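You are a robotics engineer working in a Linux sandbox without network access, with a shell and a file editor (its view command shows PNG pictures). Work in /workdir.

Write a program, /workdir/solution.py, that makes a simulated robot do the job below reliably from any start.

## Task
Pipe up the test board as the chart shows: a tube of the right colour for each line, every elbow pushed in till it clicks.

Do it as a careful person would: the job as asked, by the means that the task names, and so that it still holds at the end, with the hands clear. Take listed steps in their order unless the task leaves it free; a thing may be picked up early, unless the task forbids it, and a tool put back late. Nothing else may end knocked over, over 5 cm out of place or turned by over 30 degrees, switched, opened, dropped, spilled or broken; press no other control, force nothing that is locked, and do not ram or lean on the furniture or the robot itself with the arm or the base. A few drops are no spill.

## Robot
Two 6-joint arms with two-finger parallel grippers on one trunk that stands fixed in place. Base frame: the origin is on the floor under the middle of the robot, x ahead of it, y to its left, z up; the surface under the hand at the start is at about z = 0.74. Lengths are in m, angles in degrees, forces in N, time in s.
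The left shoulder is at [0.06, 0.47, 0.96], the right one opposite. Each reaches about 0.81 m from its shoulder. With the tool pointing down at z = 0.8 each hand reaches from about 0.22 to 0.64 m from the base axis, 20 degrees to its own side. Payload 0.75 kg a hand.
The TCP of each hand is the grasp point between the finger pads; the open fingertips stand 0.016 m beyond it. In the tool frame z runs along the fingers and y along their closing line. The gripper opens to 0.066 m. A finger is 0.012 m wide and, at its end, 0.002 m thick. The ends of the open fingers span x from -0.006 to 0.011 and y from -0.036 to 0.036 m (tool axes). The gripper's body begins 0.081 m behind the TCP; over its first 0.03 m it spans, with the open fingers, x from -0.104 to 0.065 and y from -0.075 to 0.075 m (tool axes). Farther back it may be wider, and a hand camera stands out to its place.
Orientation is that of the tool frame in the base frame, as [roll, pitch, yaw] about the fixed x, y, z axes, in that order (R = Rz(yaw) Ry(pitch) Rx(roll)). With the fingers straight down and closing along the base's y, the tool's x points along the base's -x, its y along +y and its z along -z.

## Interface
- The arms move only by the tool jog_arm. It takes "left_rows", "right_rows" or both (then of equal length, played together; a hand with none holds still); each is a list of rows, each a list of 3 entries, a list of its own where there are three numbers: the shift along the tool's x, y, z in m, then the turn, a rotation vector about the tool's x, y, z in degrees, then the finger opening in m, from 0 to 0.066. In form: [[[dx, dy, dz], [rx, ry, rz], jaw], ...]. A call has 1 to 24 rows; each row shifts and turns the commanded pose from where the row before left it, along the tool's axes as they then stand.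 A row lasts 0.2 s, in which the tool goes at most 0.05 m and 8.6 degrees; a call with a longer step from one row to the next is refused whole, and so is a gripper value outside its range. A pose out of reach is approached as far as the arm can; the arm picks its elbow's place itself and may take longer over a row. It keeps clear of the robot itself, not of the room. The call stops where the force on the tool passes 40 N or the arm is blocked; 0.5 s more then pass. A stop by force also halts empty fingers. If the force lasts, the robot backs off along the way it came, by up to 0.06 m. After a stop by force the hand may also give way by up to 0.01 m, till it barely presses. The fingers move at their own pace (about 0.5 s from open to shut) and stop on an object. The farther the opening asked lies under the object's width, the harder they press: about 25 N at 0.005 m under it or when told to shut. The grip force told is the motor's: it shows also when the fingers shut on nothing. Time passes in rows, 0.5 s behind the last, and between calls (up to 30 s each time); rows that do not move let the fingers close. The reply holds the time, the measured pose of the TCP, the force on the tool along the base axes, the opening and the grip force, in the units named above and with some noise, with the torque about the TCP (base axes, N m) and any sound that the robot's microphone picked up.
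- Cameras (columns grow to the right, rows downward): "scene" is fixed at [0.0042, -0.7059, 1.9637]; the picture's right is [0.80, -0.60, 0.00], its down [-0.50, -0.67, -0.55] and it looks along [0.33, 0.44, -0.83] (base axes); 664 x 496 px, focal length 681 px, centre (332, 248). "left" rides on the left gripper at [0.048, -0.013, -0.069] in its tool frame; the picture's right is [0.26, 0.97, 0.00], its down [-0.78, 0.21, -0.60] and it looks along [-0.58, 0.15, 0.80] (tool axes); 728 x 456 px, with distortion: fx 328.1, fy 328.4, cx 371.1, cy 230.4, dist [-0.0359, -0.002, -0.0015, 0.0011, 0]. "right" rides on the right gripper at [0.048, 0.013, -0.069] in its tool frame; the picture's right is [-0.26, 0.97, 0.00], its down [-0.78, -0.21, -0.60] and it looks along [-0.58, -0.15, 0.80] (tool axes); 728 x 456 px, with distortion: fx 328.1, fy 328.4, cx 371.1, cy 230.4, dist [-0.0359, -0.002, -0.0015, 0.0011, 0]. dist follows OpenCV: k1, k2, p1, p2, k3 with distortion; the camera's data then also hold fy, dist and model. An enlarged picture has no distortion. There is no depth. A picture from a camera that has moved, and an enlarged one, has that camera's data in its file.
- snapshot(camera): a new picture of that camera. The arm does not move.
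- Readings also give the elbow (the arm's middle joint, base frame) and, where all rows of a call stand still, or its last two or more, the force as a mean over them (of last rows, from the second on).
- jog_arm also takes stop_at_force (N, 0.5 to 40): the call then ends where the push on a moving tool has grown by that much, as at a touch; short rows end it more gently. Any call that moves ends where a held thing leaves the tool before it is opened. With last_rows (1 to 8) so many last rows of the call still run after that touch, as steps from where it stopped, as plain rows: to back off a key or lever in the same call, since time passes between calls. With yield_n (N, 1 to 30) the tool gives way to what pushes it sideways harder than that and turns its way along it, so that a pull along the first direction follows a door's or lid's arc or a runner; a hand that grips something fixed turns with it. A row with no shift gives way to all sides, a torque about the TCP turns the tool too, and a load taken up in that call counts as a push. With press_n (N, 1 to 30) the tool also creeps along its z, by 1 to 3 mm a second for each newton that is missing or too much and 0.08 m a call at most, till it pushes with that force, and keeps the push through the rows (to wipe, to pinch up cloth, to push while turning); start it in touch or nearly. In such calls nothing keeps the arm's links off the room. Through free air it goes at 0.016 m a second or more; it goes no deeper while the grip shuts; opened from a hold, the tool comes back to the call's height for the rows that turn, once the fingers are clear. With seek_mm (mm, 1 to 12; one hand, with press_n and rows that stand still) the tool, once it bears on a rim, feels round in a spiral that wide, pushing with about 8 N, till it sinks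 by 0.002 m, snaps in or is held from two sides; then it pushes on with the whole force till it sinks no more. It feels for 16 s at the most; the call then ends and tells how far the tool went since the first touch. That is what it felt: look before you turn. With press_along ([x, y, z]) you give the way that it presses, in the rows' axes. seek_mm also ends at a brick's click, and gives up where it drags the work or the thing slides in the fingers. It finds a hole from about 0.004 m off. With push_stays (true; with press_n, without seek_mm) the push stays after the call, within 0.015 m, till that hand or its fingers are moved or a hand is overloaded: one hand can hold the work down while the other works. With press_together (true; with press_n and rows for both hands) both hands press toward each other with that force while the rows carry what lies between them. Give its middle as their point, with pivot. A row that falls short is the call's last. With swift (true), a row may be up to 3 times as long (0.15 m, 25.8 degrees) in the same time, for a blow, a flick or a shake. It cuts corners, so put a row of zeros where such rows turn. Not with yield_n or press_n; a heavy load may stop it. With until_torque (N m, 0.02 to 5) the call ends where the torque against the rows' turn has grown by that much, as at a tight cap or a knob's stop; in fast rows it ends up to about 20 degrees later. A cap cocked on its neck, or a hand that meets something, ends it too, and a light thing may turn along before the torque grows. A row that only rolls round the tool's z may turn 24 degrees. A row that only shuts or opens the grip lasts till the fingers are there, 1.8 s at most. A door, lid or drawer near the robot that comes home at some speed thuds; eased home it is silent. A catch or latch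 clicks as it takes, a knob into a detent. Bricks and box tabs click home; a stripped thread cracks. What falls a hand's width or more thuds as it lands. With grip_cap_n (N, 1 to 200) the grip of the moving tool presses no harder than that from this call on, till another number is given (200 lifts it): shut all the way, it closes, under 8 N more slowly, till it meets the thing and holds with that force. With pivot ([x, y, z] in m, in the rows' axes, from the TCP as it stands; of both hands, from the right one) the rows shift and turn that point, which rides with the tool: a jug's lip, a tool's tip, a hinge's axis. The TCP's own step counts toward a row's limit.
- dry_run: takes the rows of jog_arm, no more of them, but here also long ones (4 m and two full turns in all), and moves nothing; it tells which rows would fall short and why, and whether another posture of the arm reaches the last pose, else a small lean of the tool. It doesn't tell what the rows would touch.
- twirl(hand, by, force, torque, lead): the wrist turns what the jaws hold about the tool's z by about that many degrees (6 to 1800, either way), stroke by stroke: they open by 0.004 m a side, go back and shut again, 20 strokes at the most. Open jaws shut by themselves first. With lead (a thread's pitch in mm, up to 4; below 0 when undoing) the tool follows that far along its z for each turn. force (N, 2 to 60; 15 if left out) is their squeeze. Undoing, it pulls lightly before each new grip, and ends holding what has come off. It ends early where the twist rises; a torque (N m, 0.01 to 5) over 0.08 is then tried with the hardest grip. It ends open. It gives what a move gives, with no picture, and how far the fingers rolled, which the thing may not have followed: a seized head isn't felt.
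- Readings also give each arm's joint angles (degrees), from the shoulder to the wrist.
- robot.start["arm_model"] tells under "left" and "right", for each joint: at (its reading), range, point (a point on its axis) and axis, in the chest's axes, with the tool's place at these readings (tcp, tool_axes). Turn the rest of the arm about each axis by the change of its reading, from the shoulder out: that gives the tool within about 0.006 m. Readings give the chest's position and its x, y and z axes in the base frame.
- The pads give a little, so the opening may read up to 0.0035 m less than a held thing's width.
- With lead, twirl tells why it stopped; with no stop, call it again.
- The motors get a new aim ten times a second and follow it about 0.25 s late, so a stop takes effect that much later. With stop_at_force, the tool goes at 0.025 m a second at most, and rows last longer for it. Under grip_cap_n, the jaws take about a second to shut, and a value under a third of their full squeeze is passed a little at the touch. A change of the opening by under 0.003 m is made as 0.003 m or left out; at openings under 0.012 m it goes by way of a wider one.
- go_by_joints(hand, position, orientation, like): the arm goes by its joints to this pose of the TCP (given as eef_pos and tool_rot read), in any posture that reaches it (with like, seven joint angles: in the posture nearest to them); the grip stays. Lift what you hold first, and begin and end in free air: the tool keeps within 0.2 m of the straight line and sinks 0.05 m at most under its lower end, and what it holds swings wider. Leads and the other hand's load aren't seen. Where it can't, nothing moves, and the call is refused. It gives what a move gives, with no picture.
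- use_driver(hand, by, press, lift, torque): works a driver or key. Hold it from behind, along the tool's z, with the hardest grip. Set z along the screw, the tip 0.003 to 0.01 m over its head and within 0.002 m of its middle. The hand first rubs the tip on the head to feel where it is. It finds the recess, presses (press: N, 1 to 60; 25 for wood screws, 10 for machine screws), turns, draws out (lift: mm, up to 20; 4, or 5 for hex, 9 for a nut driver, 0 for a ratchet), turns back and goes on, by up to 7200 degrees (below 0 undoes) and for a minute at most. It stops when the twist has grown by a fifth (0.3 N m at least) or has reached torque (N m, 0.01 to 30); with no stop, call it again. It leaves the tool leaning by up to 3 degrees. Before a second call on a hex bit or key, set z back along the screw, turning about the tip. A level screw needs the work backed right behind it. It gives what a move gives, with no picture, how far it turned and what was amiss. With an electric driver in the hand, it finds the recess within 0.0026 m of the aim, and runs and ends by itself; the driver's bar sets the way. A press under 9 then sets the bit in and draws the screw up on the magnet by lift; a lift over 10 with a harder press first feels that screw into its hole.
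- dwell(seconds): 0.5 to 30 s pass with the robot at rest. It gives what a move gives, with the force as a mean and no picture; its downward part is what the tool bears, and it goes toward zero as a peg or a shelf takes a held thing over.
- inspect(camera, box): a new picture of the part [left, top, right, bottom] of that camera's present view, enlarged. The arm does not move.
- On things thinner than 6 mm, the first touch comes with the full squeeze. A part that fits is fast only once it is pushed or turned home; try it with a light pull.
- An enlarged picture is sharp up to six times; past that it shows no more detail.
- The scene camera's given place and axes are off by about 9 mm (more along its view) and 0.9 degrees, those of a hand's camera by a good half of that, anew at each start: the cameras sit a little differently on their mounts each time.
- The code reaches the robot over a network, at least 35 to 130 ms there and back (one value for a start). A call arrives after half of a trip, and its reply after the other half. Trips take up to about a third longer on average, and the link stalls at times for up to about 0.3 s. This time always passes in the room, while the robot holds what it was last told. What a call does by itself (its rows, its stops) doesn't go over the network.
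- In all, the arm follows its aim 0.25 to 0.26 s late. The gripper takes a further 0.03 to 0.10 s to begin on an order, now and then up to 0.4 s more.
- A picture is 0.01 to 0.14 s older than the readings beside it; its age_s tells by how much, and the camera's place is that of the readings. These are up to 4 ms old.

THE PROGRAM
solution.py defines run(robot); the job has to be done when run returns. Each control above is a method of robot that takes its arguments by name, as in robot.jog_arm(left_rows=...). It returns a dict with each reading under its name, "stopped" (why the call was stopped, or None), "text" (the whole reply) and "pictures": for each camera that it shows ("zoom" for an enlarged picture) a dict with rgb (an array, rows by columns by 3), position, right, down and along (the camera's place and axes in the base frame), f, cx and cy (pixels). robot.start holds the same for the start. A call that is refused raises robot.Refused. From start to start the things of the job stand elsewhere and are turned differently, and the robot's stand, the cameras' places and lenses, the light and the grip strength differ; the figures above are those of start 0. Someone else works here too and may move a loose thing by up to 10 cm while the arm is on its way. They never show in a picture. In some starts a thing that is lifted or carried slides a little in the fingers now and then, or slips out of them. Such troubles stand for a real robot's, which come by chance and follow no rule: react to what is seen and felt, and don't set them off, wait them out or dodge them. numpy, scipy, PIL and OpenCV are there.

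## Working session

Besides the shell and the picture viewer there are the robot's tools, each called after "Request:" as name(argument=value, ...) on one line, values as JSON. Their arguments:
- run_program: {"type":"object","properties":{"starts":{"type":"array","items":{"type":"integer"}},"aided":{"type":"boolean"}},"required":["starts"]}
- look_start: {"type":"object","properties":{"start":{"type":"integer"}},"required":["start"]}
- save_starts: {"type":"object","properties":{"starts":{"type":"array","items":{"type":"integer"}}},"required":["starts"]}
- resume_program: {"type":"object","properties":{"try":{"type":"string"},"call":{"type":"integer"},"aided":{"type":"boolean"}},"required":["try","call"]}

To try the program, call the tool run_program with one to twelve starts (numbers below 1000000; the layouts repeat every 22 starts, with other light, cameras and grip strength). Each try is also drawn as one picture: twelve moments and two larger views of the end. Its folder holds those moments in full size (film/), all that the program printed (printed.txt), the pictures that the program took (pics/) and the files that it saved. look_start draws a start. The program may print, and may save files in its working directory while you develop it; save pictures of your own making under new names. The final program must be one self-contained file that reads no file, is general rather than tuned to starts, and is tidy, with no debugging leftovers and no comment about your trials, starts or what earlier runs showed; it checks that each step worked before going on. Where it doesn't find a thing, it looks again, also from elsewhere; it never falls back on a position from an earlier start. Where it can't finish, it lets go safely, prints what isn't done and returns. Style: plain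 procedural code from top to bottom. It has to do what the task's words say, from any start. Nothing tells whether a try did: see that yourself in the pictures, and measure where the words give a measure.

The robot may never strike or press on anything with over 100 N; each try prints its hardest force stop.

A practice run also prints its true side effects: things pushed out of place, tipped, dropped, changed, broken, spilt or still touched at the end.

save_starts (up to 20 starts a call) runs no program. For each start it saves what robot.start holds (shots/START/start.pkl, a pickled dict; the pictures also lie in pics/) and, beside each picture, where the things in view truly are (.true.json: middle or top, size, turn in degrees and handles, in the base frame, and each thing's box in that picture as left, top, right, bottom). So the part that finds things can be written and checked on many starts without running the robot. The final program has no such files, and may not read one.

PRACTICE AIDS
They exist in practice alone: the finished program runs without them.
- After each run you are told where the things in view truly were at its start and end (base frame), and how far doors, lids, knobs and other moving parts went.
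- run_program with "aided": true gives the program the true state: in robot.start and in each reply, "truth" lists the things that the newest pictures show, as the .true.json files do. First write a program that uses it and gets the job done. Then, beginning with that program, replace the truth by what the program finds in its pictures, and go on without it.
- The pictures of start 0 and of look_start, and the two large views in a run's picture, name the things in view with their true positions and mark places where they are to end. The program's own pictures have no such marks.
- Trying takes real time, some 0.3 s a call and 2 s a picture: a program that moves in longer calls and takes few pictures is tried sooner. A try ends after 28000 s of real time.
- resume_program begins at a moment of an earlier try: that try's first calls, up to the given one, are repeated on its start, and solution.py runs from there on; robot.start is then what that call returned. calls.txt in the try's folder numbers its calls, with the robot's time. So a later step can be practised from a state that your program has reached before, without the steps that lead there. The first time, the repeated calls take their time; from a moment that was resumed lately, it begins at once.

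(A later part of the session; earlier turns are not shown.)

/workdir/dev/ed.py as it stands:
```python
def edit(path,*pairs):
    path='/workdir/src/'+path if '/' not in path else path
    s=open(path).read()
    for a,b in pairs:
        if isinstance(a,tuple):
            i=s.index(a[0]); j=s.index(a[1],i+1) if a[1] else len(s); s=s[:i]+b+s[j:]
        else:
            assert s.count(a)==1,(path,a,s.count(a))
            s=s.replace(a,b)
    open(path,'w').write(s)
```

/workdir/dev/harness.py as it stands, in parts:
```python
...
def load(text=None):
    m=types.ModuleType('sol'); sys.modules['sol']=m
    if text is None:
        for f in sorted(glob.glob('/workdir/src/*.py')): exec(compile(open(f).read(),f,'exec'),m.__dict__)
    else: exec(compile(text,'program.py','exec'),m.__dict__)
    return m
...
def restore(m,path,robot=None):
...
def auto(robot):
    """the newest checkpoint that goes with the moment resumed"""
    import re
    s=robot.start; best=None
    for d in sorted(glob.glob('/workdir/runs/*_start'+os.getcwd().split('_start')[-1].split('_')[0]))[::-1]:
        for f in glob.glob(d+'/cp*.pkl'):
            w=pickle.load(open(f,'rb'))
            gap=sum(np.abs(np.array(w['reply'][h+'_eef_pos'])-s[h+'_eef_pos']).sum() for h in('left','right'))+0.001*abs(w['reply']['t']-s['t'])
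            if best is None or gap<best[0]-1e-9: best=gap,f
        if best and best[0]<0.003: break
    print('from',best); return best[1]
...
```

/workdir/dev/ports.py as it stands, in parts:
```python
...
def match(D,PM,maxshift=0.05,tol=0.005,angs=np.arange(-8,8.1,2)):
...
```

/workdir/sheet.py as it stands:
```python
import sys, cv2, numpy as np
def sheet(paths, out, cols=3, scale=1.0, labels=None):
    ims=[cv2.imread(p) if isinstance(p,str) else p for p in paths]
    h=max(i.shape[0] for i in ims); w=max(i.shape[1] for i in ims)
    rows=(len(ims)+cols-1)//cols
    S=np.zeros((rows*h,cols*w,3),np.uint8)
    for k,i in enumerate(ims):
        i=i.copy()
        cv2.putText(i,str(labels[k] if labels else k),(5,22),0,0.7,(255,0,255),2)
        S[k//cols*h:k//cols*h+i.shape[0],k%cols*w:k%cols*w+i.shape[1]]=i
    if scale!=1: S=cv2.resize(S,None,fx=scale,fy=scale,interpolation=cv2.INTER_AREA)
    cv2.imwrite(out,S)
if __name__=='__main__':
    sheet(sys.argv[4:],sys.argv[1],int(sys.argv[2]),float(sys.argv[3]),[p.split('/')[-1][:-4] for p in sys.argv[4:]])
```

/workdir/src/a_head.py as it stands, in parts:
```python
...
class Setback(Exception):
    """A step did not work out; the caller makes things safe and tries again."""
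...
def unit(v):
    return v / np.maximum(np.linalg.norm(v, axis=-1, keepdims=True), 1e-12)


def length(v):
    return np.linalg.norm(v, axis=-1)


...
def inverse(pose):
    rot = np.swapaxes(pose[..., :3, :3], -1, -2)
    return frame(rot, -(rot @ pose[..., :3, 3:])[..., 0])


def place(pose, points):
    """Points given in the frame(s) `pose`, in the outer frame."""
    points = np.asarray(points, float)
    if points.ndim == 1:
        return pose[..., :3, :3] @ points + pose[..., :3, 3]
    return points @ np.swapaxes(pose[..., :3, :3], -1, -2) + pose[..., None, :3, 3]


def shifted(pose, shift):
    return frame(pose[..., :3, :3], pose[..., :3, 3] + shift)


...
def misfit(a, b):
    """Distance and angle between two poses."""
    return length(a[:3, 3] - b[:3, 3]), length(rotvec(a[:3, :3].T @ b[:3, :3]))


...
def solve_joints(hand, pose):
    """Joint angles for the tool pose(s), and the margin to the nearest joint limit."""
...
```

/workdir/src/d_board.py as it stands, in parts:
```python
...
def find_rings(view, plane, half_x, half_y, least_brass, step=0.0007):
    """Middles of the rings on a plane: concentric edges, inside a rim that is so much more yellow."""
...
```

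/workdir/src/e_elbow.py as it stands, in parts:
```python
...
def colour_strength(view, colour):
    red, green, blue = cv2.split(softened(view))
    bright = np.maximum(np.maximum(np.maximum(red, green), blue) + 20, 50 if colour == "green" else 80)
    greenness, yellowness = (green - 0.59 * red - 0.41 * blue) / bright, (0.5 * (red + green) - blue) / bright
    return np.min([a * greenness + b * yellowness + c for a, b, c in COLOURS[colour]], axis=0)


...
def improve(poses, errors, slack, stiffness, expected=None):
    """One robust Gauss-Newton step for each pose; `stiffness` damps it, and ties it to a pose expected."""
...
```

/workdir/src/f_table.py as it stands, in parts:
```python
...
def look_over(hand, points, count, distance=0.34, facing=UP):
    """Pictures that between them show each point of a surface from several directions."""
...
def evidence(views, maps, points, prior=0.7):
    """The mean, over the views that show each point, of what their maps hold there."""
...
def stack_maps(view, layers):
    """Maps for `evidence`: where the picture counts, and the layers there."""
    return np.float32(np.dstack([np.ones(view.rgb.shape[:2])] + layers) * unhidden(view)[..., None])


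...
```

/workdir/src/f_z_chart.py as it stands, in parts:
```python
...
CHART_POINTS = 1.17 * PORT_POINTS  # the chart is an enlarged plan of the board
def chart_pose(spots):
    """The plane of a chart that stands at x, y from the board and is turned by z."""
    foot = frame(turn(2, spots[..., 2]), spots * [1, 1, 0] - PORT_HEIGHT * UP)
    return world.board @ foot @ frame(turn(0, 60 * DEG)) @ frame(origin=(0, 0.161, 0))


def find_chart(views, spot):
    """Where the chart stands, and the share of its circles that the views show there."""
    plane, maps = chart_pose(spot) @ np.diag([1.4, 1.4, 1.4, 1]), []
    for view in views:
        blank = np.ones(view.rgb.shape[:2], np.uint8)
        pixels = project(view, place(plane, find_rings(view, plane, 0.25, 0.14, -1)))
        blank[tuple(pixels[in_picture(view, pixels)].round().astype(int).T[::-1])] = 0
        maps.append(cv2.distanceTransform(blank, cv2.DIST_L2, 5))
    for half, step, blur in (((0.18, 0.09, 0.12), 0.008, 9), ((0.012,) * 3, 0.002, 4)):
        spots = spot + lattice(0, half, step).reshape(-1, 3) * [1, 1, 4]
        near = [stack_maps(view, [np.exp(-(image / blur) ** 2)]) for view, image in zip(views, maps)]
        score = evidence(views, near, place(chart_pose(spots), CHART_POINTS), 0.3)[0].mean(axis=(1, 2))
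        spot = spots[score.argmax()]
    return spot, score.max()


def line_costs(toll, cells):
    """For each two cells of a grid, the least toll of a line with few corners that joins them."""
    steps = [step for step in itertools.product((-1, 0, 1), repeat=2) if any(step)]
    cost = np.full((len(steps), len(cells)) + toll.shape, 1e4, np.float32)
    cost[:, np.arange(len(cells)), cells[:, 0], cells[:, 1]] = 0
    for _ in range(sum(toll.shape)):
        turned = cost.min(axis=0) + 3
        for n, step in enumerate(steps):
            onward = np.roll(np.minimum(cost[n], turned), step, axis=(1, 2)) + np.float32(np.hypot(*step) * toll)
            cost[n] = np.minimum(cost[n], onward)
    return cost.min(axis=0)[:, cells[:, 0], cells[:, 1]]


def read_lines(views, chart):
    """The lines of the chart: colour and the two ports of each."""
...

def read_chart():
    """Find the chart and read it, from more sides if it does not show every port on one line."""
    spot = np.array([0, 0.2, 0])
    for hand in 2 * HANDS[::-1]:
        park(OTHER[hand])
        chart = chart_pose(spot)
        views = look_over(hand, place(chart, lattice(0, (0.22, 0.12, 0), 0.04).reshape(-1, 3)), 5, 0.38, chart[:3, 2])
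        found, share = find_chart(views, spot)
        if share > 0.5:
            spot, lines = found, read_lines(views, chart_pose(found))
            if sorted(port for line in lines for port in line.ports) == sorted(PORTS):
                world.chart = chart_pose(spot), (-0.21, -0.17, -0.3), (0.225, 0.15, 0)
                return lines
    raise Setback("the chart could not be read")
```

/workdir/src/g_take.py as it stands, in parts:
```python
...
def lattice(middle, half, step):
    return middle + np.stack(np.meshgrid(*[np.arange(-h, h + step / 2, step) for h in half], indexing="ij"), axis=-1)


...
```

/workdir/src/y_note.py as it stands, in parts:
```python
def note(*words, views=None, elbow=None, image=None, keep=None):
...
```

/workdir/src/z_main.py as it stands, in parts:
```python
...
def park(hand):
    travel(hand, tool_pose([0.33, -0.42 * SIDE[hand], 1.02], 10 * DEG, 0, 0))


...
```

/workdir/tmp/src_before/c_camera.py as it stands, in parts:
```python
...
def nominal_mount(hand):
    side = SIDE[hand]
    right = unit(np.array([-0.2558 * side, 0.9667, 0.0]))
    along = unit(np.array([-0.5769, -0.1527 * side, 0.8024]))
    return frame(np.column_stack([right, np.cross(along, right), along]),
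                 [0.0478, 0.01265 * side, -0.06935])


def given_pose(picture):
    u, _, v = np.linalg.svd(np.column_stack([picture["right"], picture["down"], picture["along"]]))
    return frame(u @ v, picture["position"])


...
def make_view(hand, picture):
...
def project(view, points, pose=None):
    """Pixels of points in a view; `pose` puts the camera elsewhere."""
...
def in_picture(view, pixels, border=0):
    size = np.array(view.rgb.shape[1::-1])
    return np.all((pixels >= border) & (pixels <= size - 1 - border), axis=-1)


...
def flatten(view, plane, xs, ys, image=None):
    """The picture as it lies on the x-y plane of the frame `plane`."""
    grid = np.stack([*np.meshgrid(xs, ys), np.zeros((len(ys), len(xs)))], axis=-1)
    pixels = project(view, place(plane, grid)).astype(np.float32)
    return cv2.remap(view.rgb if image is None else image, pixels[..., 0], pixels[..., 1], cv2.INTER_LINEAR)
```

```bash
cd /workdir; head -12 runs/035_start19/log.txt | cut -c1-200; python3 sheet.py tmp/a.png 3 0.8 runs/035_start19/pics/0{60,62,65,68,70}_right.png; sed -n 55,75p runs/035_start19/calls.txt | cut -c1-100
```

```text
[56 95s] red [6.9] 1.184 0.6273
[56 95s] yellow [ 34.6 125. ] 1.184 0.6273
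[56 95s] green [17.3 17.6] 1.184 0.6273
[56 95s] blue [ 94.8 100.2 100.7] 1.184 0.6273
[56 95s] == step {'left': None, 'right': None}  0
[79 135s] tubes left red:4 yellow:3 blue:2 blue:-5
[102 176s] tubes right yellow:2 green:-6 blue:2
[119 212s] tubes left red:4 yellow:4 blue:4 blue:-4
[119 212s] next left namespace(colour='red', put_down=0, ports=['A', 'UP'], inserter='right') 0.8603 0
[124 223s] offset 0.001 0.0017
[126 226s] down [-0.0002 -0.0026  0.0003] False 0.8603
[130 235s] == step {'left': 'tube', 'right': None}  0
55 94.7 s jog_arm
56 94.7 s snapshot
57 99.8 s jog_arm
58 100.8 s jog_arm
59 102.8 s jog_arm
60 102.8 s snapshot
61 105.0 s jog_arm
62 105.0 s snapshot
63 109.2 s jog_arm
64 109.2 s snapshot
65 111.8 s jog_arm
66 111.8 s snapshot
67 113.6 s jog_arm
68 113.6 s snapshot
69 117.6 s jog_arm
70 117.6 s snapshot
71 123.1 s jog_arm
72 126.0 s jog_arm
73 126.1 s snapshot
74 128.8 s jog_arm
75 128.9 s snapshot
```

View /workdir/tmp/a.png

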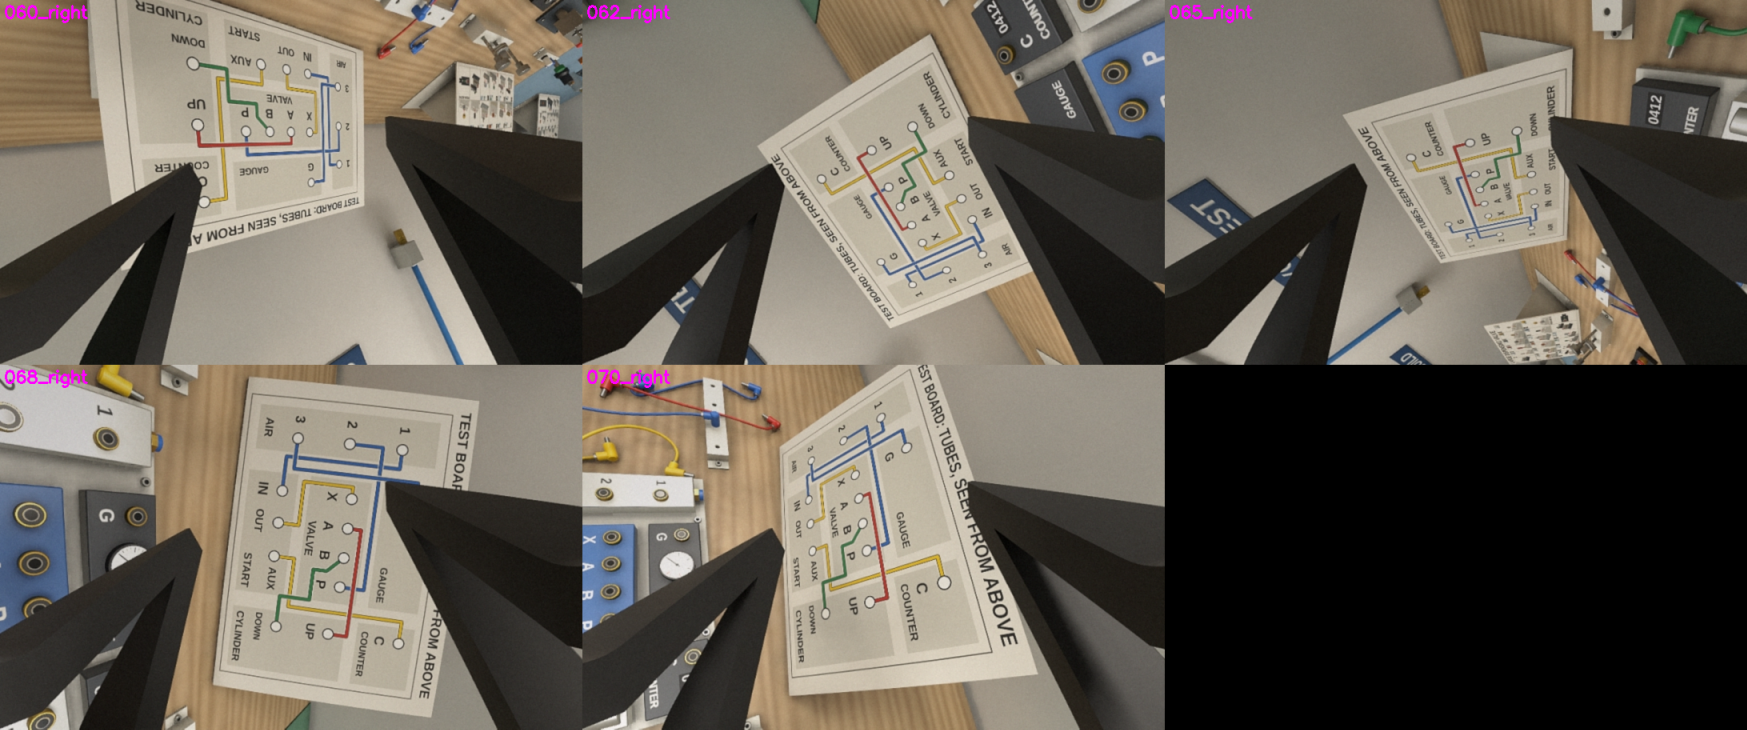

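```bash
cd /workdir; ls dev tmp | tr '\n' ' '; cat runs/035_start19/pics/060_right.json; ls runs | tr '\n' ' ' | cut -c1-3000; du -sh runs; df -h /workdir | tail -1
```

```text
dev: P.pkl __pycache__ armfit.py armfit2.py ba.py cnt.py diag.py draw.py ed.py fake.py full.sh harness.py kin.py kins.py last.sh lead.py multi.sh notes.sh obs.pkl obs2.pkl plot.py ports.py py res.sh short.py sum.py top.py tr.py tr2.py vis.py  tmp: a.png b.png e.py h_1_234.jpg h_2_206.jpg h_6_668.jpg h_6_672.jpg k1.txt k2.txt o1.txt o2.txt old probe.pkl rows.pkl s1.png s2.png src_before t.py tubes0.pkl tubes1.pkl tubes10.pkl tubes11.pkl tubes12.pkl tubes13.pkl tubes14.pkl tubes15.pkl tubes16.pkl tubes17.pkl tubes18.pkl tubes19.pkl tubes2.pkl tubes3.pkl tubes4.pkl tubes5.pkl tubes6.pkl tubes7.pkl tubes8.pkl tubes9.pkl {"position": [0.4856, -0.1635, 1.0604], "right": [-0.4781, 0.8343, 0.2745], "down": [0.38, -0.0853, 0.921], "along": [0.7918, 0.5446, -0.2763], "f": 328.1, "cx": 371.1, "cy": 230.4, "fy": 328.4, "dist": [-0.0359, -0.002, -0.0015, 0.0011, 0], "model": "radial", "age_s": 0.13}002_start1 003_start0 004_start0 004_start3 004_start5 005_start3 006_start10 006_start12 006_start14 006_start3 007_start3 008_start3 009_start3 010_start3 011_start3 012_start3 013_start3 014_start3 015_start3 016_start3 017_start3 018_start3 019_start3 020_start3 021_start3 022_start3 023_start3 024_start3 025_start0 025_start1 025_start10 025_start2 025_start3 025_start4 025_start5 025_start6 025_start7 025_start8 025_start9 026_start11 026_start12 026_start13 026_start14 026_start15 026_start16 026_start17 026_start18 026_start19 027_start0 027_start3 028_start3 029_start3 030_start0 030_start1 030_start2 030_start3 030_start4 030_start6 031_start0 032_start0 033_start3 034_start0 034_start1 034_start13 034_start2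 034_start3 034_start4 034_start5 034_start6 034_start7 034_start8 035_start10 035_start11 035_start110 035_start111 035_start112 035_start113 035_start12 035_start14 035_start19 035_start27 035_start35 035_start9 
16G	runs
/dev/vda        252G   17G   65G  21% /
```

```bash
cd /workdir; cat > dev/pics.py <<'EOT'
"""views from the pictures kept in a run's folder"""
import json,glob,numpy as np
from PIL import Image
def view_of(m,path):
    hand='left' if 'left' in path else 'right'
    p=json.load(open(path[:-4]+'.json')); p['rgb']=np.array(Image.open(path).convert('RGB'))
    given=m.shifted(m.given_pose(p),-m.world.camera_bias[hand])
    m.world.read[hand]=m.solve_joints(hand,given@m.inverse(m.nominal_mount(hand)))[0]
    return m.make_view(hand,p)
EOT
cat > tmp/t.py <<'EOT'
from harness import *; from pics import *; import cv2
m=load(); m.note=lambda *a,**k:None
out={}
for d in sorted(glob.glob('/workdir/runs/03[045]_start*')):
    cp=sorted(glob.glob(d+'/cp*.pkl'))[0]; restore(m,cp)
    fs=sorted(glob.glob(d+'/pics/0??_*.png')); fs=[f for f in fs if '000_' not in f]
    rs=[f for f in fs if 'right' in f]
    # the chart pictures: right-hand pictures that look toward +x with a raised camera axis
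    vs=[]
    for f in rs[9:17]:
        v=view_of(m,f)
        sight=m.unit(m.world.chart[0][:3,3]-v.pose[:3,3])
        if -sight@m.world.chart[0][:3,2]>0.6 and m.in_picture(v,m.project(v,m.world.chart[0][None,:3,3])).all() and rs.index(f)>9: vs.append(v)
    out[d.split('/')[-1]]=(vs[:5],m.world.chart[0],m.world.board,dict(m.world.mount),[(l.colour,l.ports) for l in m.world.lines])
    print(d.split('/')[-1],len(vs),end='; ')
pickle.dump(out,open('/workdir/tmp/charts.pkl','wb'))
EOT
dev/py tmp/t.py
cat > tmp/t.py <<'EOT'
from harness import *; import cv2
m=load(); restore(m,'/workdir/runs/035_start19/cp0056.pkl')
C=pickle.load(open('/workdir/tmp/charts.pkl','rb'))
rows=[]
for k in ['035_start19','035_start9']:
    vs,chart,board,mount,lines=C[k]; m.world.mount=mount
    xs,ys=np.arange(-.16,.16,.001),np.arange(.12,-.12,-.001)
    rows.append(np.hstack([m.flatten(v,chart,xs,ys) for v in vs]))
    rows.append(np.hstack([np.dstack([np.uint8(255*np.clip(m.flatten(v,chart,xs,ys,m.colour_strength(v,'blue'))/0.4,0,1))]*3) for v in vs]))
cv2.imwrite('/workdir/tmp/a.png',np.vstack(rows)[...,::-1])
EOT
dev/py tmp/t.py
```

```text
030_start0 5; 030_start1 5; 030_start2 5; 030_start3 5; 030_start4 5; 030_start6 5; 034_start0 5; 034_start1 5; 034_start13 5; 034_start2 5; 034_start3 5; 034_start4 5; 034_start5 4; 034_start6 5; 034_start7 5; 034_start8 5; 035_start10 5; 035_start11 5; 035_start110 5; 035_start111 3; 035_start112 5; 035_start113 5; 035_start12 5; 035_start14 5; 035_start19 5; 035_start27 4; 035_start35 5; 035_start9 5; 
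```

View /workdir/tmp/a.png

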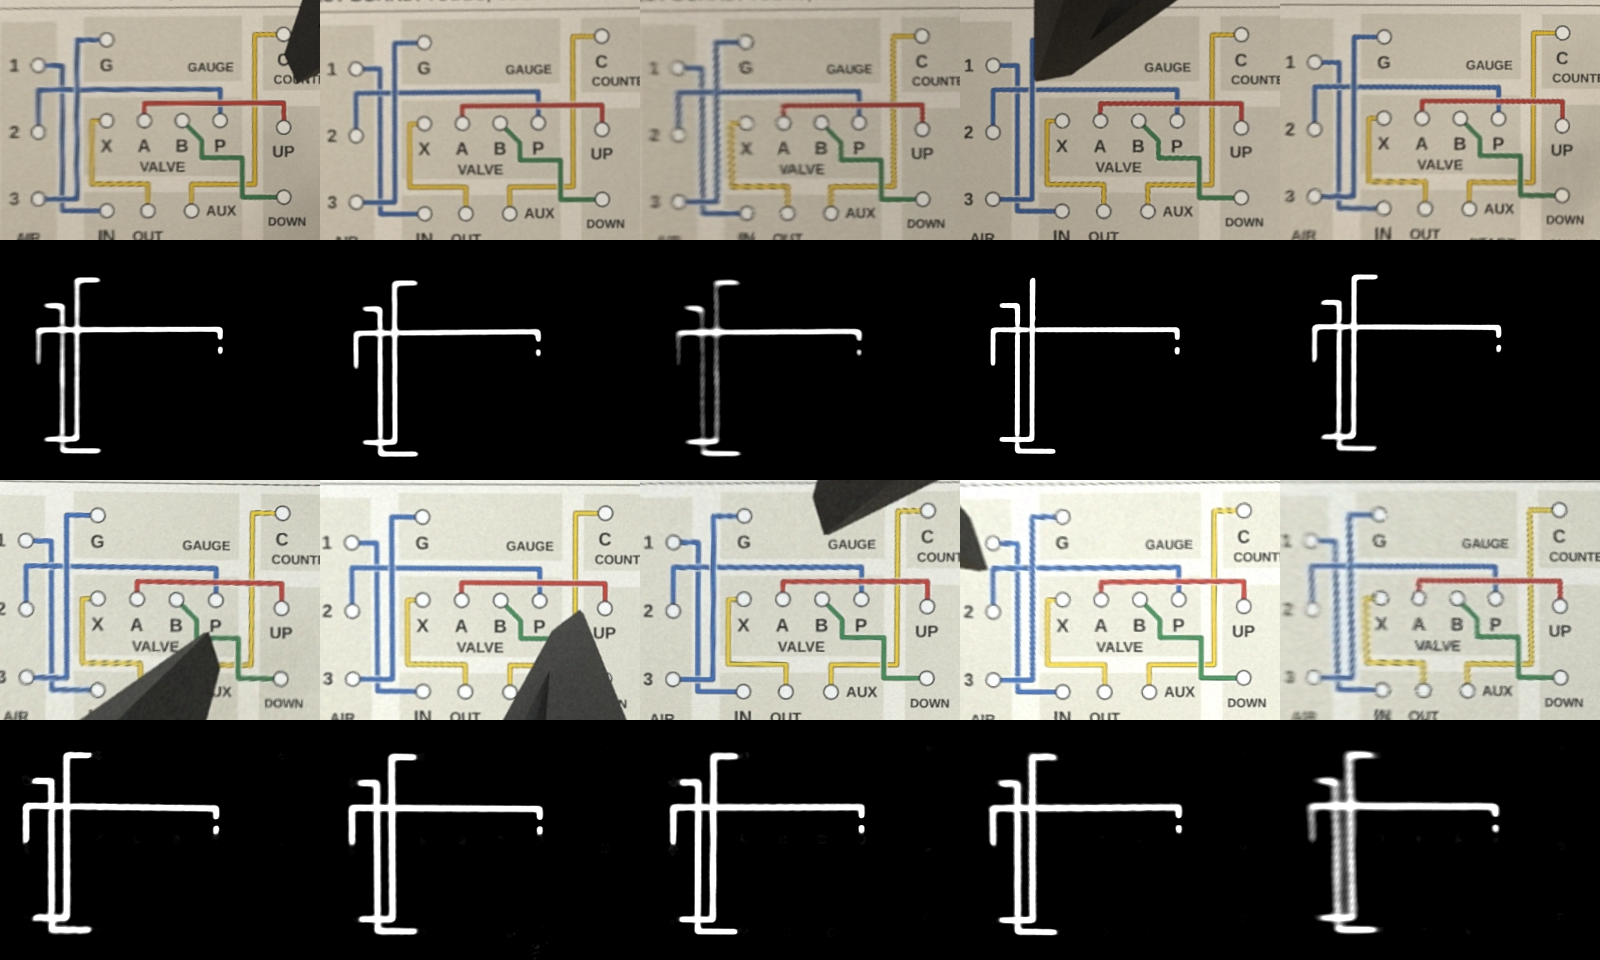

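```bash
cd /workdir; cat > tmp/e.py <<'EOT'
from ed import edit
edit('f_z_chart.py',
("""    for half, step, blur in (((0.18, 0.09, 0.12), 0.008, 9), ((0.012,) * 3, 0.002, 4)):
""","""    for half, step, blur in [((0.18, 0.09, 0.12), 0.008, 9)] + 2 * [((0.028,) * 3, 0.004, 6)] + 2 * [((0.01,) * 3, 0.001, 3)]:
"""),
(('def read_chart():',None),'''def read_chart():
    """Find the chart and read it, by turns with each hand, till two readings agree."""
    spot, readings = np.array([0, 0.2, 0]), []
    for hand in 3 * HANDS[::-1]:
        park(OTHER[hand])
        chart = chart_pose(spot)
        views = look_over(hand, place(chart, lattice(0, (0.22, 0.12, 0), 0.04).reshape(-1, 3)), 5, 0.38, chart[:3, 2])
        found, share = find_chart(views, spot)
        note("chart", found, share)
        if share > 0.5:
            spot, lines = found, read_lines(views, chart_pose(found))
            reading = {(line.colour, *sorted(line.ports)) for line in lines}
            if reading in readings and sorted(port for line in lines for port in line.ports) == sorted(PORTS):
                world.chart = chart_pose(spot), (-0.21, -0.17, -0.3), (0.225, 0.15, 0)
                return lines
            readings.append(reading)
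    raise Setback("the chart could not be read")
'''))
EOT
dev/py tmp/e.py
cat > tmp/t.py <<'EOT'
from harness import *; import cv2
m=load(); restore(m,'/workdir/runs/035_start19/cp0056.pkl')
C=pickle.load(open('/workdir/tmp/charts.pkl','rb'))
N=[]; m.note=lambda *a,**k:N.append(a)
for k in C:
    vs,chart,board,mount,lines=C[k]; m.world.mount=mount; m.world.board=board; N.clear(); t=time.time()
    spot,share=m.find_chart(vs,np.array([0,0.2,0])); t=time.time()-t
    L=m.read_lines(vs,m.chart_pose(spot))
    ok={frozenset(l.ports) for l in L}=={frozenset(p.split('-')) for p in '1-IN 2-P 3-G X-OUT AUX-C A-UP B-DOWN'.split()}
    print(k,ok,spot.round(3),round(share,2),round(m.misfit(chart,m.chart_pose(spot))[0],3),[n[1][:2] for n in N if n[0]=='blue'],round(t,1))
EOT
dev/py tmp/t.py
```

```text
030_start0 True [-0.014  0.173 -0.032] 0.87 0.001 [array([24.9, 29.6], dtype=float32)] 1.0
030_start1 True [ 0.     0.201 -0.088] 0.82 0.001 [array([26.3, 30.9], dtype=float32)] 0.9
030_start2 True [0.059 0.209 0.268] 0.71 0.001 [array([26.1, 30.7], dtype=float32)] 0.9
030_start3 True [0.014 0.206 0.032] 0.85 0.0 [array([25.2, 29.9], dtype=float32)] 0.9
030_start4 True [ 0.039  0.22  -0.068] 0.86 0.0 [array([26.2, 30.9], dtype=float32)] 0.9
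030_start6 True [-0.011  0.189  0.004] 0.81 0.001 [array([27.9, 31.1], dtype=float32)] 1.0
034_start0 True [-0.014  0.173 -0.028] 0.86 0.001 [array([24.6, 29.3], dtype=float32)] 0.9
034_start1 True [ 0.     0.201 -0.084] 0.84 0.001 [array([26.2, 30.9], dtype=float32)] 0.9
034_start13 True [0.136 0.163 0.144] 0.82 0.001 [array([27. , 31.7], dtype=float32)] 0.9
034_start2 True [0.06  0.21  0.268] 0.74 0.0 [array([26. , 30.7], dtype=float32)] 0.9
034_start3 True [0.014 0.206 0.032] 0.85 0.0 [array([25.3, 30. ], dtype=float32)] 0.9
034_start4 True [ 0.039  0.219 -0.072] 0.88 0.001 [array([26.4, 31.1], dtype=float32)] 0.9
034_start5 True [-0.068  0.194 -0.28 ] 0.84 0.0 [array([25.6, 30.3], dtype=float32)] 0.7
034_start6 True [-0.011  0.189  0.   ] 0.74 0.001 [array([36. , 39.3], dtype=float32)] 1.0
034_start7 True [ 0.02   0.175 -0.064] 0.82 0.001 [array([25.7, 30.4], dtype=float32)] 0.9
034_start8 True [0.031 0.216 0.076] 0.86 0.0 [array([25.3, 30. ], dtype=float32)] 0.9
035_start10 True [ 0.064  0.187 -0.048] 0.73 0.001 [array([27.1, 31.8], dtype=float32)] 0.9
035_start11 True [-0.023  0.211 -0.096] 0.81 0.001 [array([25.6, 30.3], dtype=float32)] 0.9
035_start110 True [-0.014  0.174 -0.032] 0.87 0.0 [array([24.8, 29.5], dtype=float32)] 0.9
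035_start111 True [ 0.     0.201 -0.088] 0.81 0.001 [array([27.3, 32. ], dtype=float32)] 0.6
035_start112 True [0.059 0.209 0.264] 0.79 0.001 [array([27.2, 31.8], dtype=float32)] 0.9
035_start113 True [0.015 0.205 0.036] 0.85 0.001 [array([28.5, 32.7], dtype=float32)] 0.9
035_start12 True [ 0.033  0.22  -0.032] 0.85 0.0 [array([27. , 31.7], dtype=float32)] 0.9
035_start14 True [0.098 0.204 0.012] 0.68 0.0 [array([25.8, 30.5], dtype=float32)] 1.0
035_start19 False [-0.033  0.195 -0.12 ] 0.66 0.001 [array([61. , 62.3], dtype=float32)] 0.9
035_start27 True [-0.069  0.194 -0.28 ] 0.73 0.0 [array([27.2, 31.9], dtype=float32)] 0.7
035_start35 True [0.136 0.164 0.144] 0.82 0.0 [array([26.3, 31. ], dtype=float32)] 0.9
035_start9 True [-0.041  0.21  -0.164] 0.64 0.0 [array([34.6, 39.3], dtype=float32)] 0.9
```

```bash
cd /workdir; cat > tmp/e.py <<'EOT'
from ed import edit
edit('f_z_chart.py',
(('def find_chart(','def line_costs('),'''def find_chart(views, spot):
    """Where the chart stands, and the share of its circles that the views show there; the views are aligned with it."""
    plane, maps, circles = chart_pose(spot) @ np.diag([1.4, 1.4, 1.4, 1]), [], []
    for view in views:
        blank = np.ones(view.rgb.shape[:2], np.uint8)
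        pixels = project(view, place(plane, find_rings(view, plane, 0.25, 0.14, -1)))
        circles.append(pixels[in_picture(view, pixels)])
        blank[tuple(circles[-1].round().astype(int).T[::-1])] = 0
        maps.append(cv2.distanceTransform(blank, cv2.DIST_L2, 5))
    for half, step, blur in (((0.18, 0.09, 0.12), 0.008, 9), ((0.028,) * 3, 0.004, 6), ((0.008,) * 3, 0.002, 4)):
        spots = spot + lattice(0, half, step).reshape(-1, 3) * [1, 1, 4]
        near = [stack_maps(view, [np.exp(-(image / blur) ** 2)]) for view, image in zip(views, maps)]
        score = evidence(views, near, place(chart_pose(spots), CHART_POINTS), 0.3)[0].mean(axis=(1, 2))
        spot = spots[score.argmax()]
    for view, pixels in zip(views, circles):
        if len(pixels):
            align(view, place(chart_pose(spot), CHART_POINTS), pixels)
    return spot, score.max()


def align(view, points, pixels):
    """Correct a view's pose so that points fall on the nearest of the pixels."""
    for slack in (6, 6, 4, 3, 2, 1.5):
        nearest = pixels[length(project(view, points)[:, None] - pixels).argmin(axis=1)]
        view.pose = improve(view.pose[None], lambda poses: (project(view, points, poses) - nearest).reshape(1, 7, -1),
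                            slack, (1e3, 1e4))[0][0]


'''))
EOT
dev/py tmp/e.py; dev/py tmp/t.py
```

```text
030_start0 True [-0.014  0.174 -0.032] 0.9 0.0 [array([25.3, 30. ], dtype=float32)] 0.9
030_start1 True [ 0.     0.202 -0.088] 0.86 0.0 [array([25.9, 30.5], dtype=float32)] 0.8
030_start2 True [0.06 0.21 0.28] 0.78 0.002 [array([25.1, 29.8], dtype=float32)] 0.8
030_start3 True [0.014 0.206 0.032] 0.89 0.0 [array([25.5, 30.2], dtype=float32)] 0.8
030_start4 True [ 0.038  0.22  -0.08 ] 0.89 0.0 [array([26.4, 31.2], dtype=float32)] 0.8
030_start6 True [-0.01   0.188  0.008] 0.85 0.0 [array([26.7, 31.4], dtype=float32)] 0.9
034_start0 True [-0.014  0.174 -0.032] 0.89 0.0 [array([25.6, 30.3], dtype=float32)] 0.8
034_start1 True [ 0.     0.2   -0.088] 0.87 0.0 [array([25.7, 30.4], dtype=float32)] 0.8
034_start13 True [0.136 0.162 0.144] 0.84 0.0 [array([26.6, 31.3], dtype=float32)] 0.8
034_start2 True [0.06  0.21  0.272] 0.81 0.0 [array([24.9, 29.6], dtype=float32)] 0.8
034_start3 True [0.014 0.206 0.032] 0.89 0.0 [array([25.7, 30.4], dtype=float32)] 0.8
034_start4 True [ 0.038  0.218 -0.08 ] 0.88 0.001 [array([26.1, 30.8], dtype=float32)] 0.8
034_start5 True [-0.068  0.194 -0.28 ] 0.88 0.0 [array([25.2, 29.9], dtype=float32)] 0.6
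034_start6 True [-0.01   0.19   0.008] 0.79 0.0 [array([27.1, 31.8], dtype=float32)] 0.8
034_start7 True [ 0.02   0.176 -0.064] 0.86 0.0 [array([25.5, 30.1], dtype=float32)] 0.8
034_start8 True [0.03  0.216 0.072] 0.88 0.001 [array([25.2, 29.8], dtype=float32)] 0.8
035_start10 True [ 0.064  0.186 -0.048] 0.81 0.0 [array([25. , 29.7], dtype=float32)] 0.8
035_start11 True [-0.024  0.212 -0.104] 0.85 0.002 [array([25.8, 30.5], dtype=float32)] 0.8
035_start110 True [-0.014  0.174 -0.032] 0.9 0.0 [array([25.5, 30.2], dtype=float32)] 0.8
035_start111 True [ 0.     0.2   -0.088] 0.83 0.0 [array([27.5, 32.2], dtype=float32)] 0.5
035_start112 True [0.06  0.21  0.272] 0.84 0.0 [array([26. , 30.7], dtype=float32)] 0.8
035_start113 True [0.014 0.206 0.024] 0.87 0.001 [array([26.6, 31.3], dtype=float32)] 0.8
035_start12 True [ 0.034  0.22  -0.024] 0.87 0.0 [array([26.5, 31.2], dtype=float32)] 0.8
035_start14 True [0.098 0.204 0.016] 0.77 0.0 [array([24.5, 29.2], dtype=float32)] 0.8
035_start19 True [-0.032  0.194 -0.112] 0.74 0.0 [array([26.5, 31.2], dtype=float32)] 0.8
035_start27 True [-0.07   0.194 -0.288] 0.79 0.001 [array([25.1, 29.8], dtype=float32)] 0.6
035_start35 True [0.136 0.164 0.144] 0.87 0.0 [array([25.8, 30.6], dtype=float32)] 0.8
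035_start9 True [-0.04  0.21 -0.16] 0.72 0.001 [array([25.1, 29.8], dtype=float32)] 0.7
```

```bash
cd /workdir; show(){ awk -v a=$2 -v b=$3 '{n=substr($1,2)+0} n>=a&&n<=b' runs/035_start$1/log.txt | grep -vE "ring|swing" | sed -E 's/ +/ /g' | cut -c1-150; }; show 9 425 448; echo; show 12 590 611; echo; show 27 855 879
```

```text
[426 696s] refit 0.8658 shift [ 1.6133 -2.2048 -0.2826] turn [-1.1844 0.5514 -0.4604]
[429 698s] refit 0.7919 shift [-0.5377 0.14 -0.0552] turn [-1.5925 -1.4537 -1.4008]
[431 701s] above [0. 0. 0.] [-0.4883 -0.1915 3.2739]
[432 703s] press [-0.4883 -0.1915 0. ] [-0. -0. -3.] tip [-0.0743 -1.2617 -1.1028] [-0.5, 0.7, 5.1]
[433 704s] press [ 0. 0. -1.1028] [ 0. 0. -4.5] tip [-0.1191 -0.7133 -1.615 ] [-2.9, -7.3, 6.8]
[434 705s] press [-2.459 -1.3964 -1.615 ] [-1.4399 -0.4204 -4.5 ] tip [-2.7614 -0.8445 -2.0749] [8.6, 16.4, -6.0]
[435 707s] press [-0.4026 -1.0516 -2.0749] [ 1.4943 -0.1312 -4.5 ] tip [-2.6139 -0.6173 -3.7338] [-4.4, -9.5, 4.8]
[436 709s] press [-2.6139 -0.6173 -3.7338] [-0. -0. -6.] tip [-2.4206 -0.5878 -4.5365] [1.2, 5.6, 8.6]
[437 710s] press [-2.6139 -0.6173 -4.5365] [ -0. -0. -10.] tip [-2.1059 -0.6318 -6.4953] [-0.1, -4.9, 9.9]
[438 712s] press [-2.6139 -0.6173 -6.4953] [ -0. -0. -13.] tip [-1.9975 -0.3005 -6.7726] [-0.5, 2.9, 16.4]
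[439 713s] press [-2.6139 -0.6173 -6.7726] [ -0. -0. -16.] tip [-1.7958 -0.2511 -6.8668] [-1.8, -1.7, 19.1]
[440 715s] press [-2.6139 -0.6173 -6.8668] [ -0. -0. -17.] tip [-2.0142 -0.2891 -7.0652] [6.0, 11.8, 6.7]
[441 717s] press [-2.6139 -0.6173 -7.0652] [ -0. -0. -18.] tip [-2.0383 0.041 -7.3901] [-2.4, -7.2, 21.4]
[442 718s] press [-2.6139 -0.6173 -7.3901] [ -0. -0. -20.] tip [-2.0452 -0.2254 -7.7133] [7.5, 14.4, 7.1]
[443 720s] press [-2.6139 -0.6173 -7.7133] [ -0. -0. -21.] tip [-1.3924 -0.5235 -8.0919] [-2.6, -9.0, 23.8]
[444 722s] press [-2.6139 -0.6173 -8.0919] [ -0. -0. -22.] tip [-1.5174 -0.5174 -8.4344] [6.6, 13.8, 11.0]
[445 724s] press [-1.5174 -0.5174 -8.4344] [0. 0. 0.] tip [-1.6565 -0.4573 -8.2496] [1.4, -1.4, -5.9]
[447 728s] SETBACK the elbow did not click into port AUX
[447 728s] == step {'left': 'stem', 'right': 'body'} 2

[591 968s] settled 0.0003
[592 969s] opening 0.0116
[594 972s] == step {'left': 'body', 'right': None} anchor 5
[598 978s] refit 0.8496 shift [-0.7683 0.1224 0.3745] turn [1.5149 0.9869 3.5294]
[601 980s] refit 0.7423 shift [-0.1565 0.2385 0.0401] turn [ 0.8933 -0.4946 2.4885]
[603 983s] above [0. 0. 0.] [0.2822 0.198 1.8661]
[604 984s] press [0.2822 0.198 0. ] [-0. -0. -3.] tip [ 0.0131 -0.0405 -2.125 ] [-10.5, 11.6, 2.7]
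[605 985s] press [ 0. 0. -2.125] [-0. 0. -4.5] tip [-0.1446 -0.0143 -2.6254] [7.1, -8.1, 2.5]
[606 986s] press [-0.1446 -0.0143 -2.6254] [-0. -0. -6.] tip [-0.0595 -0.3043 -2.6375] [-1.1, 0.8, 5.5]
[607 988s] press [-0.1446 -0.0143 -2.6375] [ -0. -0. -10.] tip [-0.2583 0.2666 -3.3217] [1.5, -0.7, 6.0]
[608 990s] press [-0.2583 0.2666 -3.3217] [0. 0. 0.] tip [-0.0254 0.1898 -2.123 ] [0.2, 0.2, -0.2]
[610 994s] SETBACK the elbow did not click into port B
[610 994s] == step {'left': 'body', 'right': None} anchor 5

[857 1463s] settled 0.0008
[858 1464s] opening 0.0116
[860 1467s] == step {'left': 'body', 'right': None} anchor 5
[864 1473s] refit 0.9151 shift [-0.2601 0.2301 0.403 ] turn [-0.2922 0.3628 -1.0964]
[867 1476s] refit 0.6272 shift [1.3953 0.011 2.1186] turn [ 0.0109 1.9102 -8.6509]
[872 1482s] above [0. 0. 0.] [ 0.5672 -0.4214 2.2287]
[873 1484s] press [ 0.5672 -0.4214 0. ] [-0. -0. -3.] tip [ 0.241 -0.6807 -3.3283] [-11.2, 11.5, 3.7]
[874 1485s] press [ 0.241 -0.6807 -3.3283] [-0. -0. -6.] tip [ 0.187 -0.6242 -3.3494] [7.1, -6.3, -0.3]
[875 1487s] press [ 0.241 -0.6807 -3.3494] [ -0. -0. -10.] tip [ 0.3062 -0.6601 -3.3168] [10.1, -9.2, 4.5]
[876 1489s] press [ 0.3062 -0.6601 -3.3168] [0. 0. 0.] tip [ 1.3061 -1.9409 -2.3137] [-4.0, 5.2, 0.5]
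[878 1492s] SETBACK the elbow did not click into port X
[878 1492s] == step {'left': 'body', 'right': None} anchor 5
```

```bash
cd /workdir; cat > dev/presses.py <<'EOT'
"""presses.py RUN..: each push as one line"""
import sys,re,glob
num=r'[-\d.e+]+'
def vec(s): return [float(x) for x in re.findall(num,s)]
def pushes(pat):
  for d in sorted(glob.glob(f'/workdir/runs/{pat}*')):
    cur=None; fit=None; state=''; line=''; snap=False
    for l in open(d+'/log.txt'):
        m=re.match(r'\[(\d+) \d+s\] +(\S+) ?(.*)',l)
        if not m: continue
        n,k,r=m.groups()
        if k=='refit': fit=float(r.split()[0]),vec(r.split('shift')[1].split('turn')[0]),vec(r.split('turn')[1])
        if k=='above' or k=='==' or k=='SETBACK':
            if cur and cur['p']: cur['end']=r if k=='SETBACK' else k; yield cur
            cur=dict(run=d.split('/')[-1],n=int(n),fit=fit,p=[],snap=None,state=state) if k=='above' else None
        if k=='==': state=r
        if k=='reply:' and 'snap' in r: snap=True
        if k=='press' and cur:
            b=re.findall(r'\[(.*?)\]',r); cur['p'].append((vec(b[0]),vec(b[1]),vec(b[2]),vec(b[3])))
            if snap and cur['snap'] is None: cur['snap']=len(cur['p'])-1
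            snap=False
if __name__=='__main__':
  for c in pushes(sys.argv[1]):
    hard=[(i,p) for i,p in enumerate(c['p']) if p[1][2]<=-6]
    if hard and eval(sys.argv[2] if len(sys.argv)>2 else 'True'):
        print(c['run'][9:],c['n'],'A' if 'anchor' in c['state'] else '2',f"{c['fit'][0]:.2f} xy{hard[0][1][0][0]:.0f},{hard[0][1][0][1]:.0f} s{hard[0][0]}",' '.join(f"{-p[2][2]:.1f}"+'!'*(i==c['snap']) for i,p in enumerate(c['p']) if i>=hard[0][0]-1 and p[1][2]<0))
EOT
python3 dev/presses.py 035 "c['snap'] is None" | cut -c1-110; python3 dev/presses.py 035 "c['snap'] is not None" | wc -l
```

```text
10 764 A 0.59 xy-1,0 s1 2.6 3.5 3.6
10 1168 2 0.90 xy1,-1 s1 2.3 2.6 2.8
10 2065 2 0.48 xy-1,2 s2 5.2 5.4 5.9 6.7 7.2 7.4 7.3 7.7 7.6 8.2
10 2087 2 0.51 xy-1,4 s1 4.2 5.2 5.3 5.4 5.5 5.6 5.7 5.8 6.5 7.2
11 473 A 0.53 xy0,-0 s6 2.8 4.1 7.9 9.4 10.1 10.6 10.7 11.3 11.6 13.0
11 1617 A 0.58 xy0,0 s2 2.9 2.9 3.5
11 1849 2 0.91 xy-0,0 s4 2.5 4.4 5.1 7.1 7.2 7.6 7.9 8.3 9.2 9.6
11 2066 A 0.58 xy-3,0 s6 6.6 6.4 6.5 6.4 6.4 6.4 8.2 9.8 15.1 15.7
11 3891 2 0.56 xy4,-2 s6 2.2 2.3 7.6 8.6 8.6 8.6 8.6 8.8 8.8 8.8
11 4330 2 0.77 xy4,1 s3 2.8 2.0 2.4
11 4500 2 0.85 xy0,1 s1 2.5 1.6 1.4
11 5261 2 0.64 xy-0,-0 s1 2.3 2.1 3.1
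11 5275 2 0.76 xy0,0 s1 2.7 2.8 4.0
11 5292 2 0.63 xy-0,-0 s5 2.8 3.6 3.7
110 592 A 0.80 xy-0,0 s2 3.0 4.1 7.0
110 833 A 0.74 xy-0,0 s2 2.4 3.6 8.0 9.5 10.7 11.2 12.1 12.2 13.1 13.0
111 319 A 0.71 xy-2,2 s4 2.8 3.6 4.4 5.3 5.6 6.3 6.6 10.0 12.7 18.7
111 1273 A 0.84 xy1,0 s5 3.2 5.8 7.1 7.9 8.8 9.1 9.5 9.7 11.4 11.8
111 1767 2 0.85 xy0,1 s4 2.2 5.2 5.4 7.3 7.8 8.1 8.3 9.2 10.3 13.6
111 2172 2 0.94 xy-1,-1 s2 3.3 4.0 6.9
111 3964 A 0.72 xy-0,-1 s5 2.5 3.9 7.0
112 1491 2 0.70 xy1,1 s3 2.9 4.1 6.7
112 3228 A 0.51 xy-1,-2 s4 2.2 2.3 5.1
112 3787 A 0.83 xy-0,-0 s4 2.3 2.2 2.6
112 3804 A 0.77 xy-1,-2 s5 2.7 2.7 2.8
113 271 2 0.91 xy0,0 s3 3.2 4.0 6.7
113 850 2 0.82 xy0,0 s2 3.0 3.0 3.4
113 999 A 0.82 xy-0,-0 s4 2.3 2.6 3.7
113 2444 2 0.70 xy-0,0 s3 3.1 4.6 8.0 9.4 10.8 11.0 11.2 11.2 11.3 11.4
12 603 A 0.74 xy-0,-0 s2 2.6 2.6 3.3
14 557 2 0.73 xy-3,-2 s6 2.4 3.9 4.3 4.9 5.5 6.0 7.2 8.3 12.3 13.2
14 785 2 0.59 xy-3,1 s3 2.2 2.5 3.9
14 1076 A 0.69 xy-0,1 s4 2.4 2.7 2.7
14 2014 A 0.65 xy-0,2 s3 2.9 1.9 1.9
14 2289 A 0.76 xy-1,-0 s1 2.3 4.5 4.8 7.0 7.1 7.2 7.5 8.7 13.6 14.0
14 2321 A 0.83 xy-1,1 s4 3.0 3.0 3.6
14 2851 2 0.80 xy-2,-0 s5 2.9 3.0 5.9 6.1 6.3 6.8 7.2 8.4 12.3 13.5
14 3566 A 0.74 xy-4,3 s4 2.3 3.8 4.5 5.0 5.2 5.5 6.6 15.3 20.2
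14 3777 A 0.71 xy0,-0 s3 3.0 3.6 7.1 8.7 9.1 9.5 10.4 12.1 12.5 12.6
19 676 2 0.74 xy-3,-2 s1 2.8 2.9 2.7
19 959 A 0.49 xy-1,-1 s2 2.2 2.4 2.5
19 977 A 0.63 xy-2,0 s1 3.7 3.7 3.7
19 991 A 0.71 xy1,-1 s2 3.5 3.8 4.0
19 1037 A 0.86 xy-1,2 s6 2.4 2.7 7.0 7.5 8.0 8.3 8.9 9.7 10.2 11.1
19 1281 2 0.58 xy-0,-3 s3 4.6 4.7 4.6 4.7 4.8 5.2 5.6 5.8 6.0 6.6
19 1345 A 0.57 xy-3,-2 s1 3.3 3.5 3.4
19 1360 A 0.58 xy-3,-2 s1 4.1 4.1 4.0 4.0 4.0 4.2 4.8 7.3 7.6 8.0
19 1384 A 0.65 xy-3,-1 s1 3.0 3.7 3.7
19 1430 A 0.51 xy-4,-0 s1 3.8 4.0 4.0 4.0
19 1729 2 0.63 xy-3,1 s1 5.5 5.3 5.2 7.6 13.1
19 2045 2 0.72 xy-0,1 s6 2.3 2.4 2.5
19 2117 2 0.86 xy-1,1 s5 2.5 4.3 4.5 6.5 7.0 7.5 7.8 8.0 8.2 8.3
19 2506 A 0.72 xy-3,1 s1 2.6 2.6 2.7
19 2520 A 0.69 xy-1,0 s2 3.9 4.8 5.7 10.1 11.2 12.1 12.5 12.8 13.1 13.4
19 2746 A 0.68 xy-1,0 s1 2.7 3.3 9.7 10.6 11.1 12.3 13.3 16.0
19 2765 A 0.70 xy-0,-1 s2 4.6 8.8 10.1 10.0 10.2 10.4 10.7 10.7 10.7 10.9
19 2788 A 0.42 xy1,-1 s1 3.4 7.9 8.2 8.1 8.1 8.4 8.3 8.9 9.2 9.5
19 3191 2 0.61 xy1,1 s2 4.9 7.4 7.7 7.9 9.1 9.7 11.6 21.1
19 3305 A 0.69 xy-0,2 s1 2.8 7.9 11.7 11.8 11.9 12.2 12.6 12.7
27 872 A 0.63 xy0,-1 s1 3.3 3.3 3.3
27 887 A 0.65 xy1,-4 s6 3.1 3.1 3.8
27 907 A 0.92 xy0,-1 s1 2.4 3.2 3.3
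27 2164 A 0.70 xy-0,1 s2 3.8 5.0 7.5 8.0 8.2 8.7 8.8 9.3 9.2 9.3
27 2186 A 0.63 xy1,-2 s3 2.3 2.5 2.5
27 2205 A 0.63 xy2,0 s4 3.3 5.5 6.3 6.5 6.7 6.8 6.7 7.2 6.7 7.1
27 2263 A 0.67 xy-1,1 s6 2.8 3.0 4.6 5.7 5.7 5.9 6.0 6.3 6.4 6.3
27 2289 A 0.64 xy1,0 s3 2.7 4.4 6.1 6.5 6.8 7.0 7.1 7.4 7.6 7.6
35 817 A 0.58 xy0,0 s1 2.4 5.3 7.4 9.2 10.1 11.0 11.9 11.8 12.1 12.3
35 1086 A 0.87 xy-0,0 s6 3.7 4.4 6.9 7.2 8.0 9.2 11.7 14.4 16.9
35 2109 2 0.80 xy1,0 s2 2.8 3.0 3.4
35 2125 2 0.84 xy-0,-0 s6 2.3 2.6 3.8
35 2166 2 0.65 xy0,0 s5 2.2 2.1 2.5
35 2475 2 0.83 xy3,0 s3 2.4 2.5 2.6
35 2531 2 0.82 xy1,-0 s5 2.2 2.7 3.2
35 2550 2 0.71 xy-0,0 s3 2.9 3.0 3.3
35 2566 2 0.76 xy2,1 s2 2.6 2.7 2.6
35 3309 2 0.76 xy0,0 s2 2.6 2.7 3.9
35 3378 A 0.89 xy-0,-0 s3 2.5 2.5 2.4
35 3448 A 0.64 xy-0,4 s2 2.5 1.7 1.8
9 431 2 0.79 xy-3,-1 s4 3.7 4.5 6.5 6.8 6.9 7.1 7.4 7.7 8.1 8.4
9 848 2 0.74 xy-1,-1 s1 3.3 4.9 5.1 9.6 10.1 11.2 12.1 11.8 12.3 12.3
9 869 2 0.84 xy0,-1 s1 4.0 5.4 7.4 10.1 10.2 10.5 12.0 12.1 12.5 12.4
9 890 2 0.83 xy-1,1 s5 2.4 4.2 6.3 6.8 7.2 7.8 8.3 8.6 9.2 9.3
9 1237 A 0.66 xy-2,1 s4 2.3 2.3 2.3
9 1599 2 0.68 xy1,-0 s2 4.2 4.4 4.4 5.2 6.4 6.9 7.1 7.5 9.8 10.2
9 1685 2 0.72 xy1,1 s3 2.6 2.6 2.9
9 1791 A 0.83 xy1,-3 s1 3.5 7.2 7.2 7.6 8.1 8.4
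160
```

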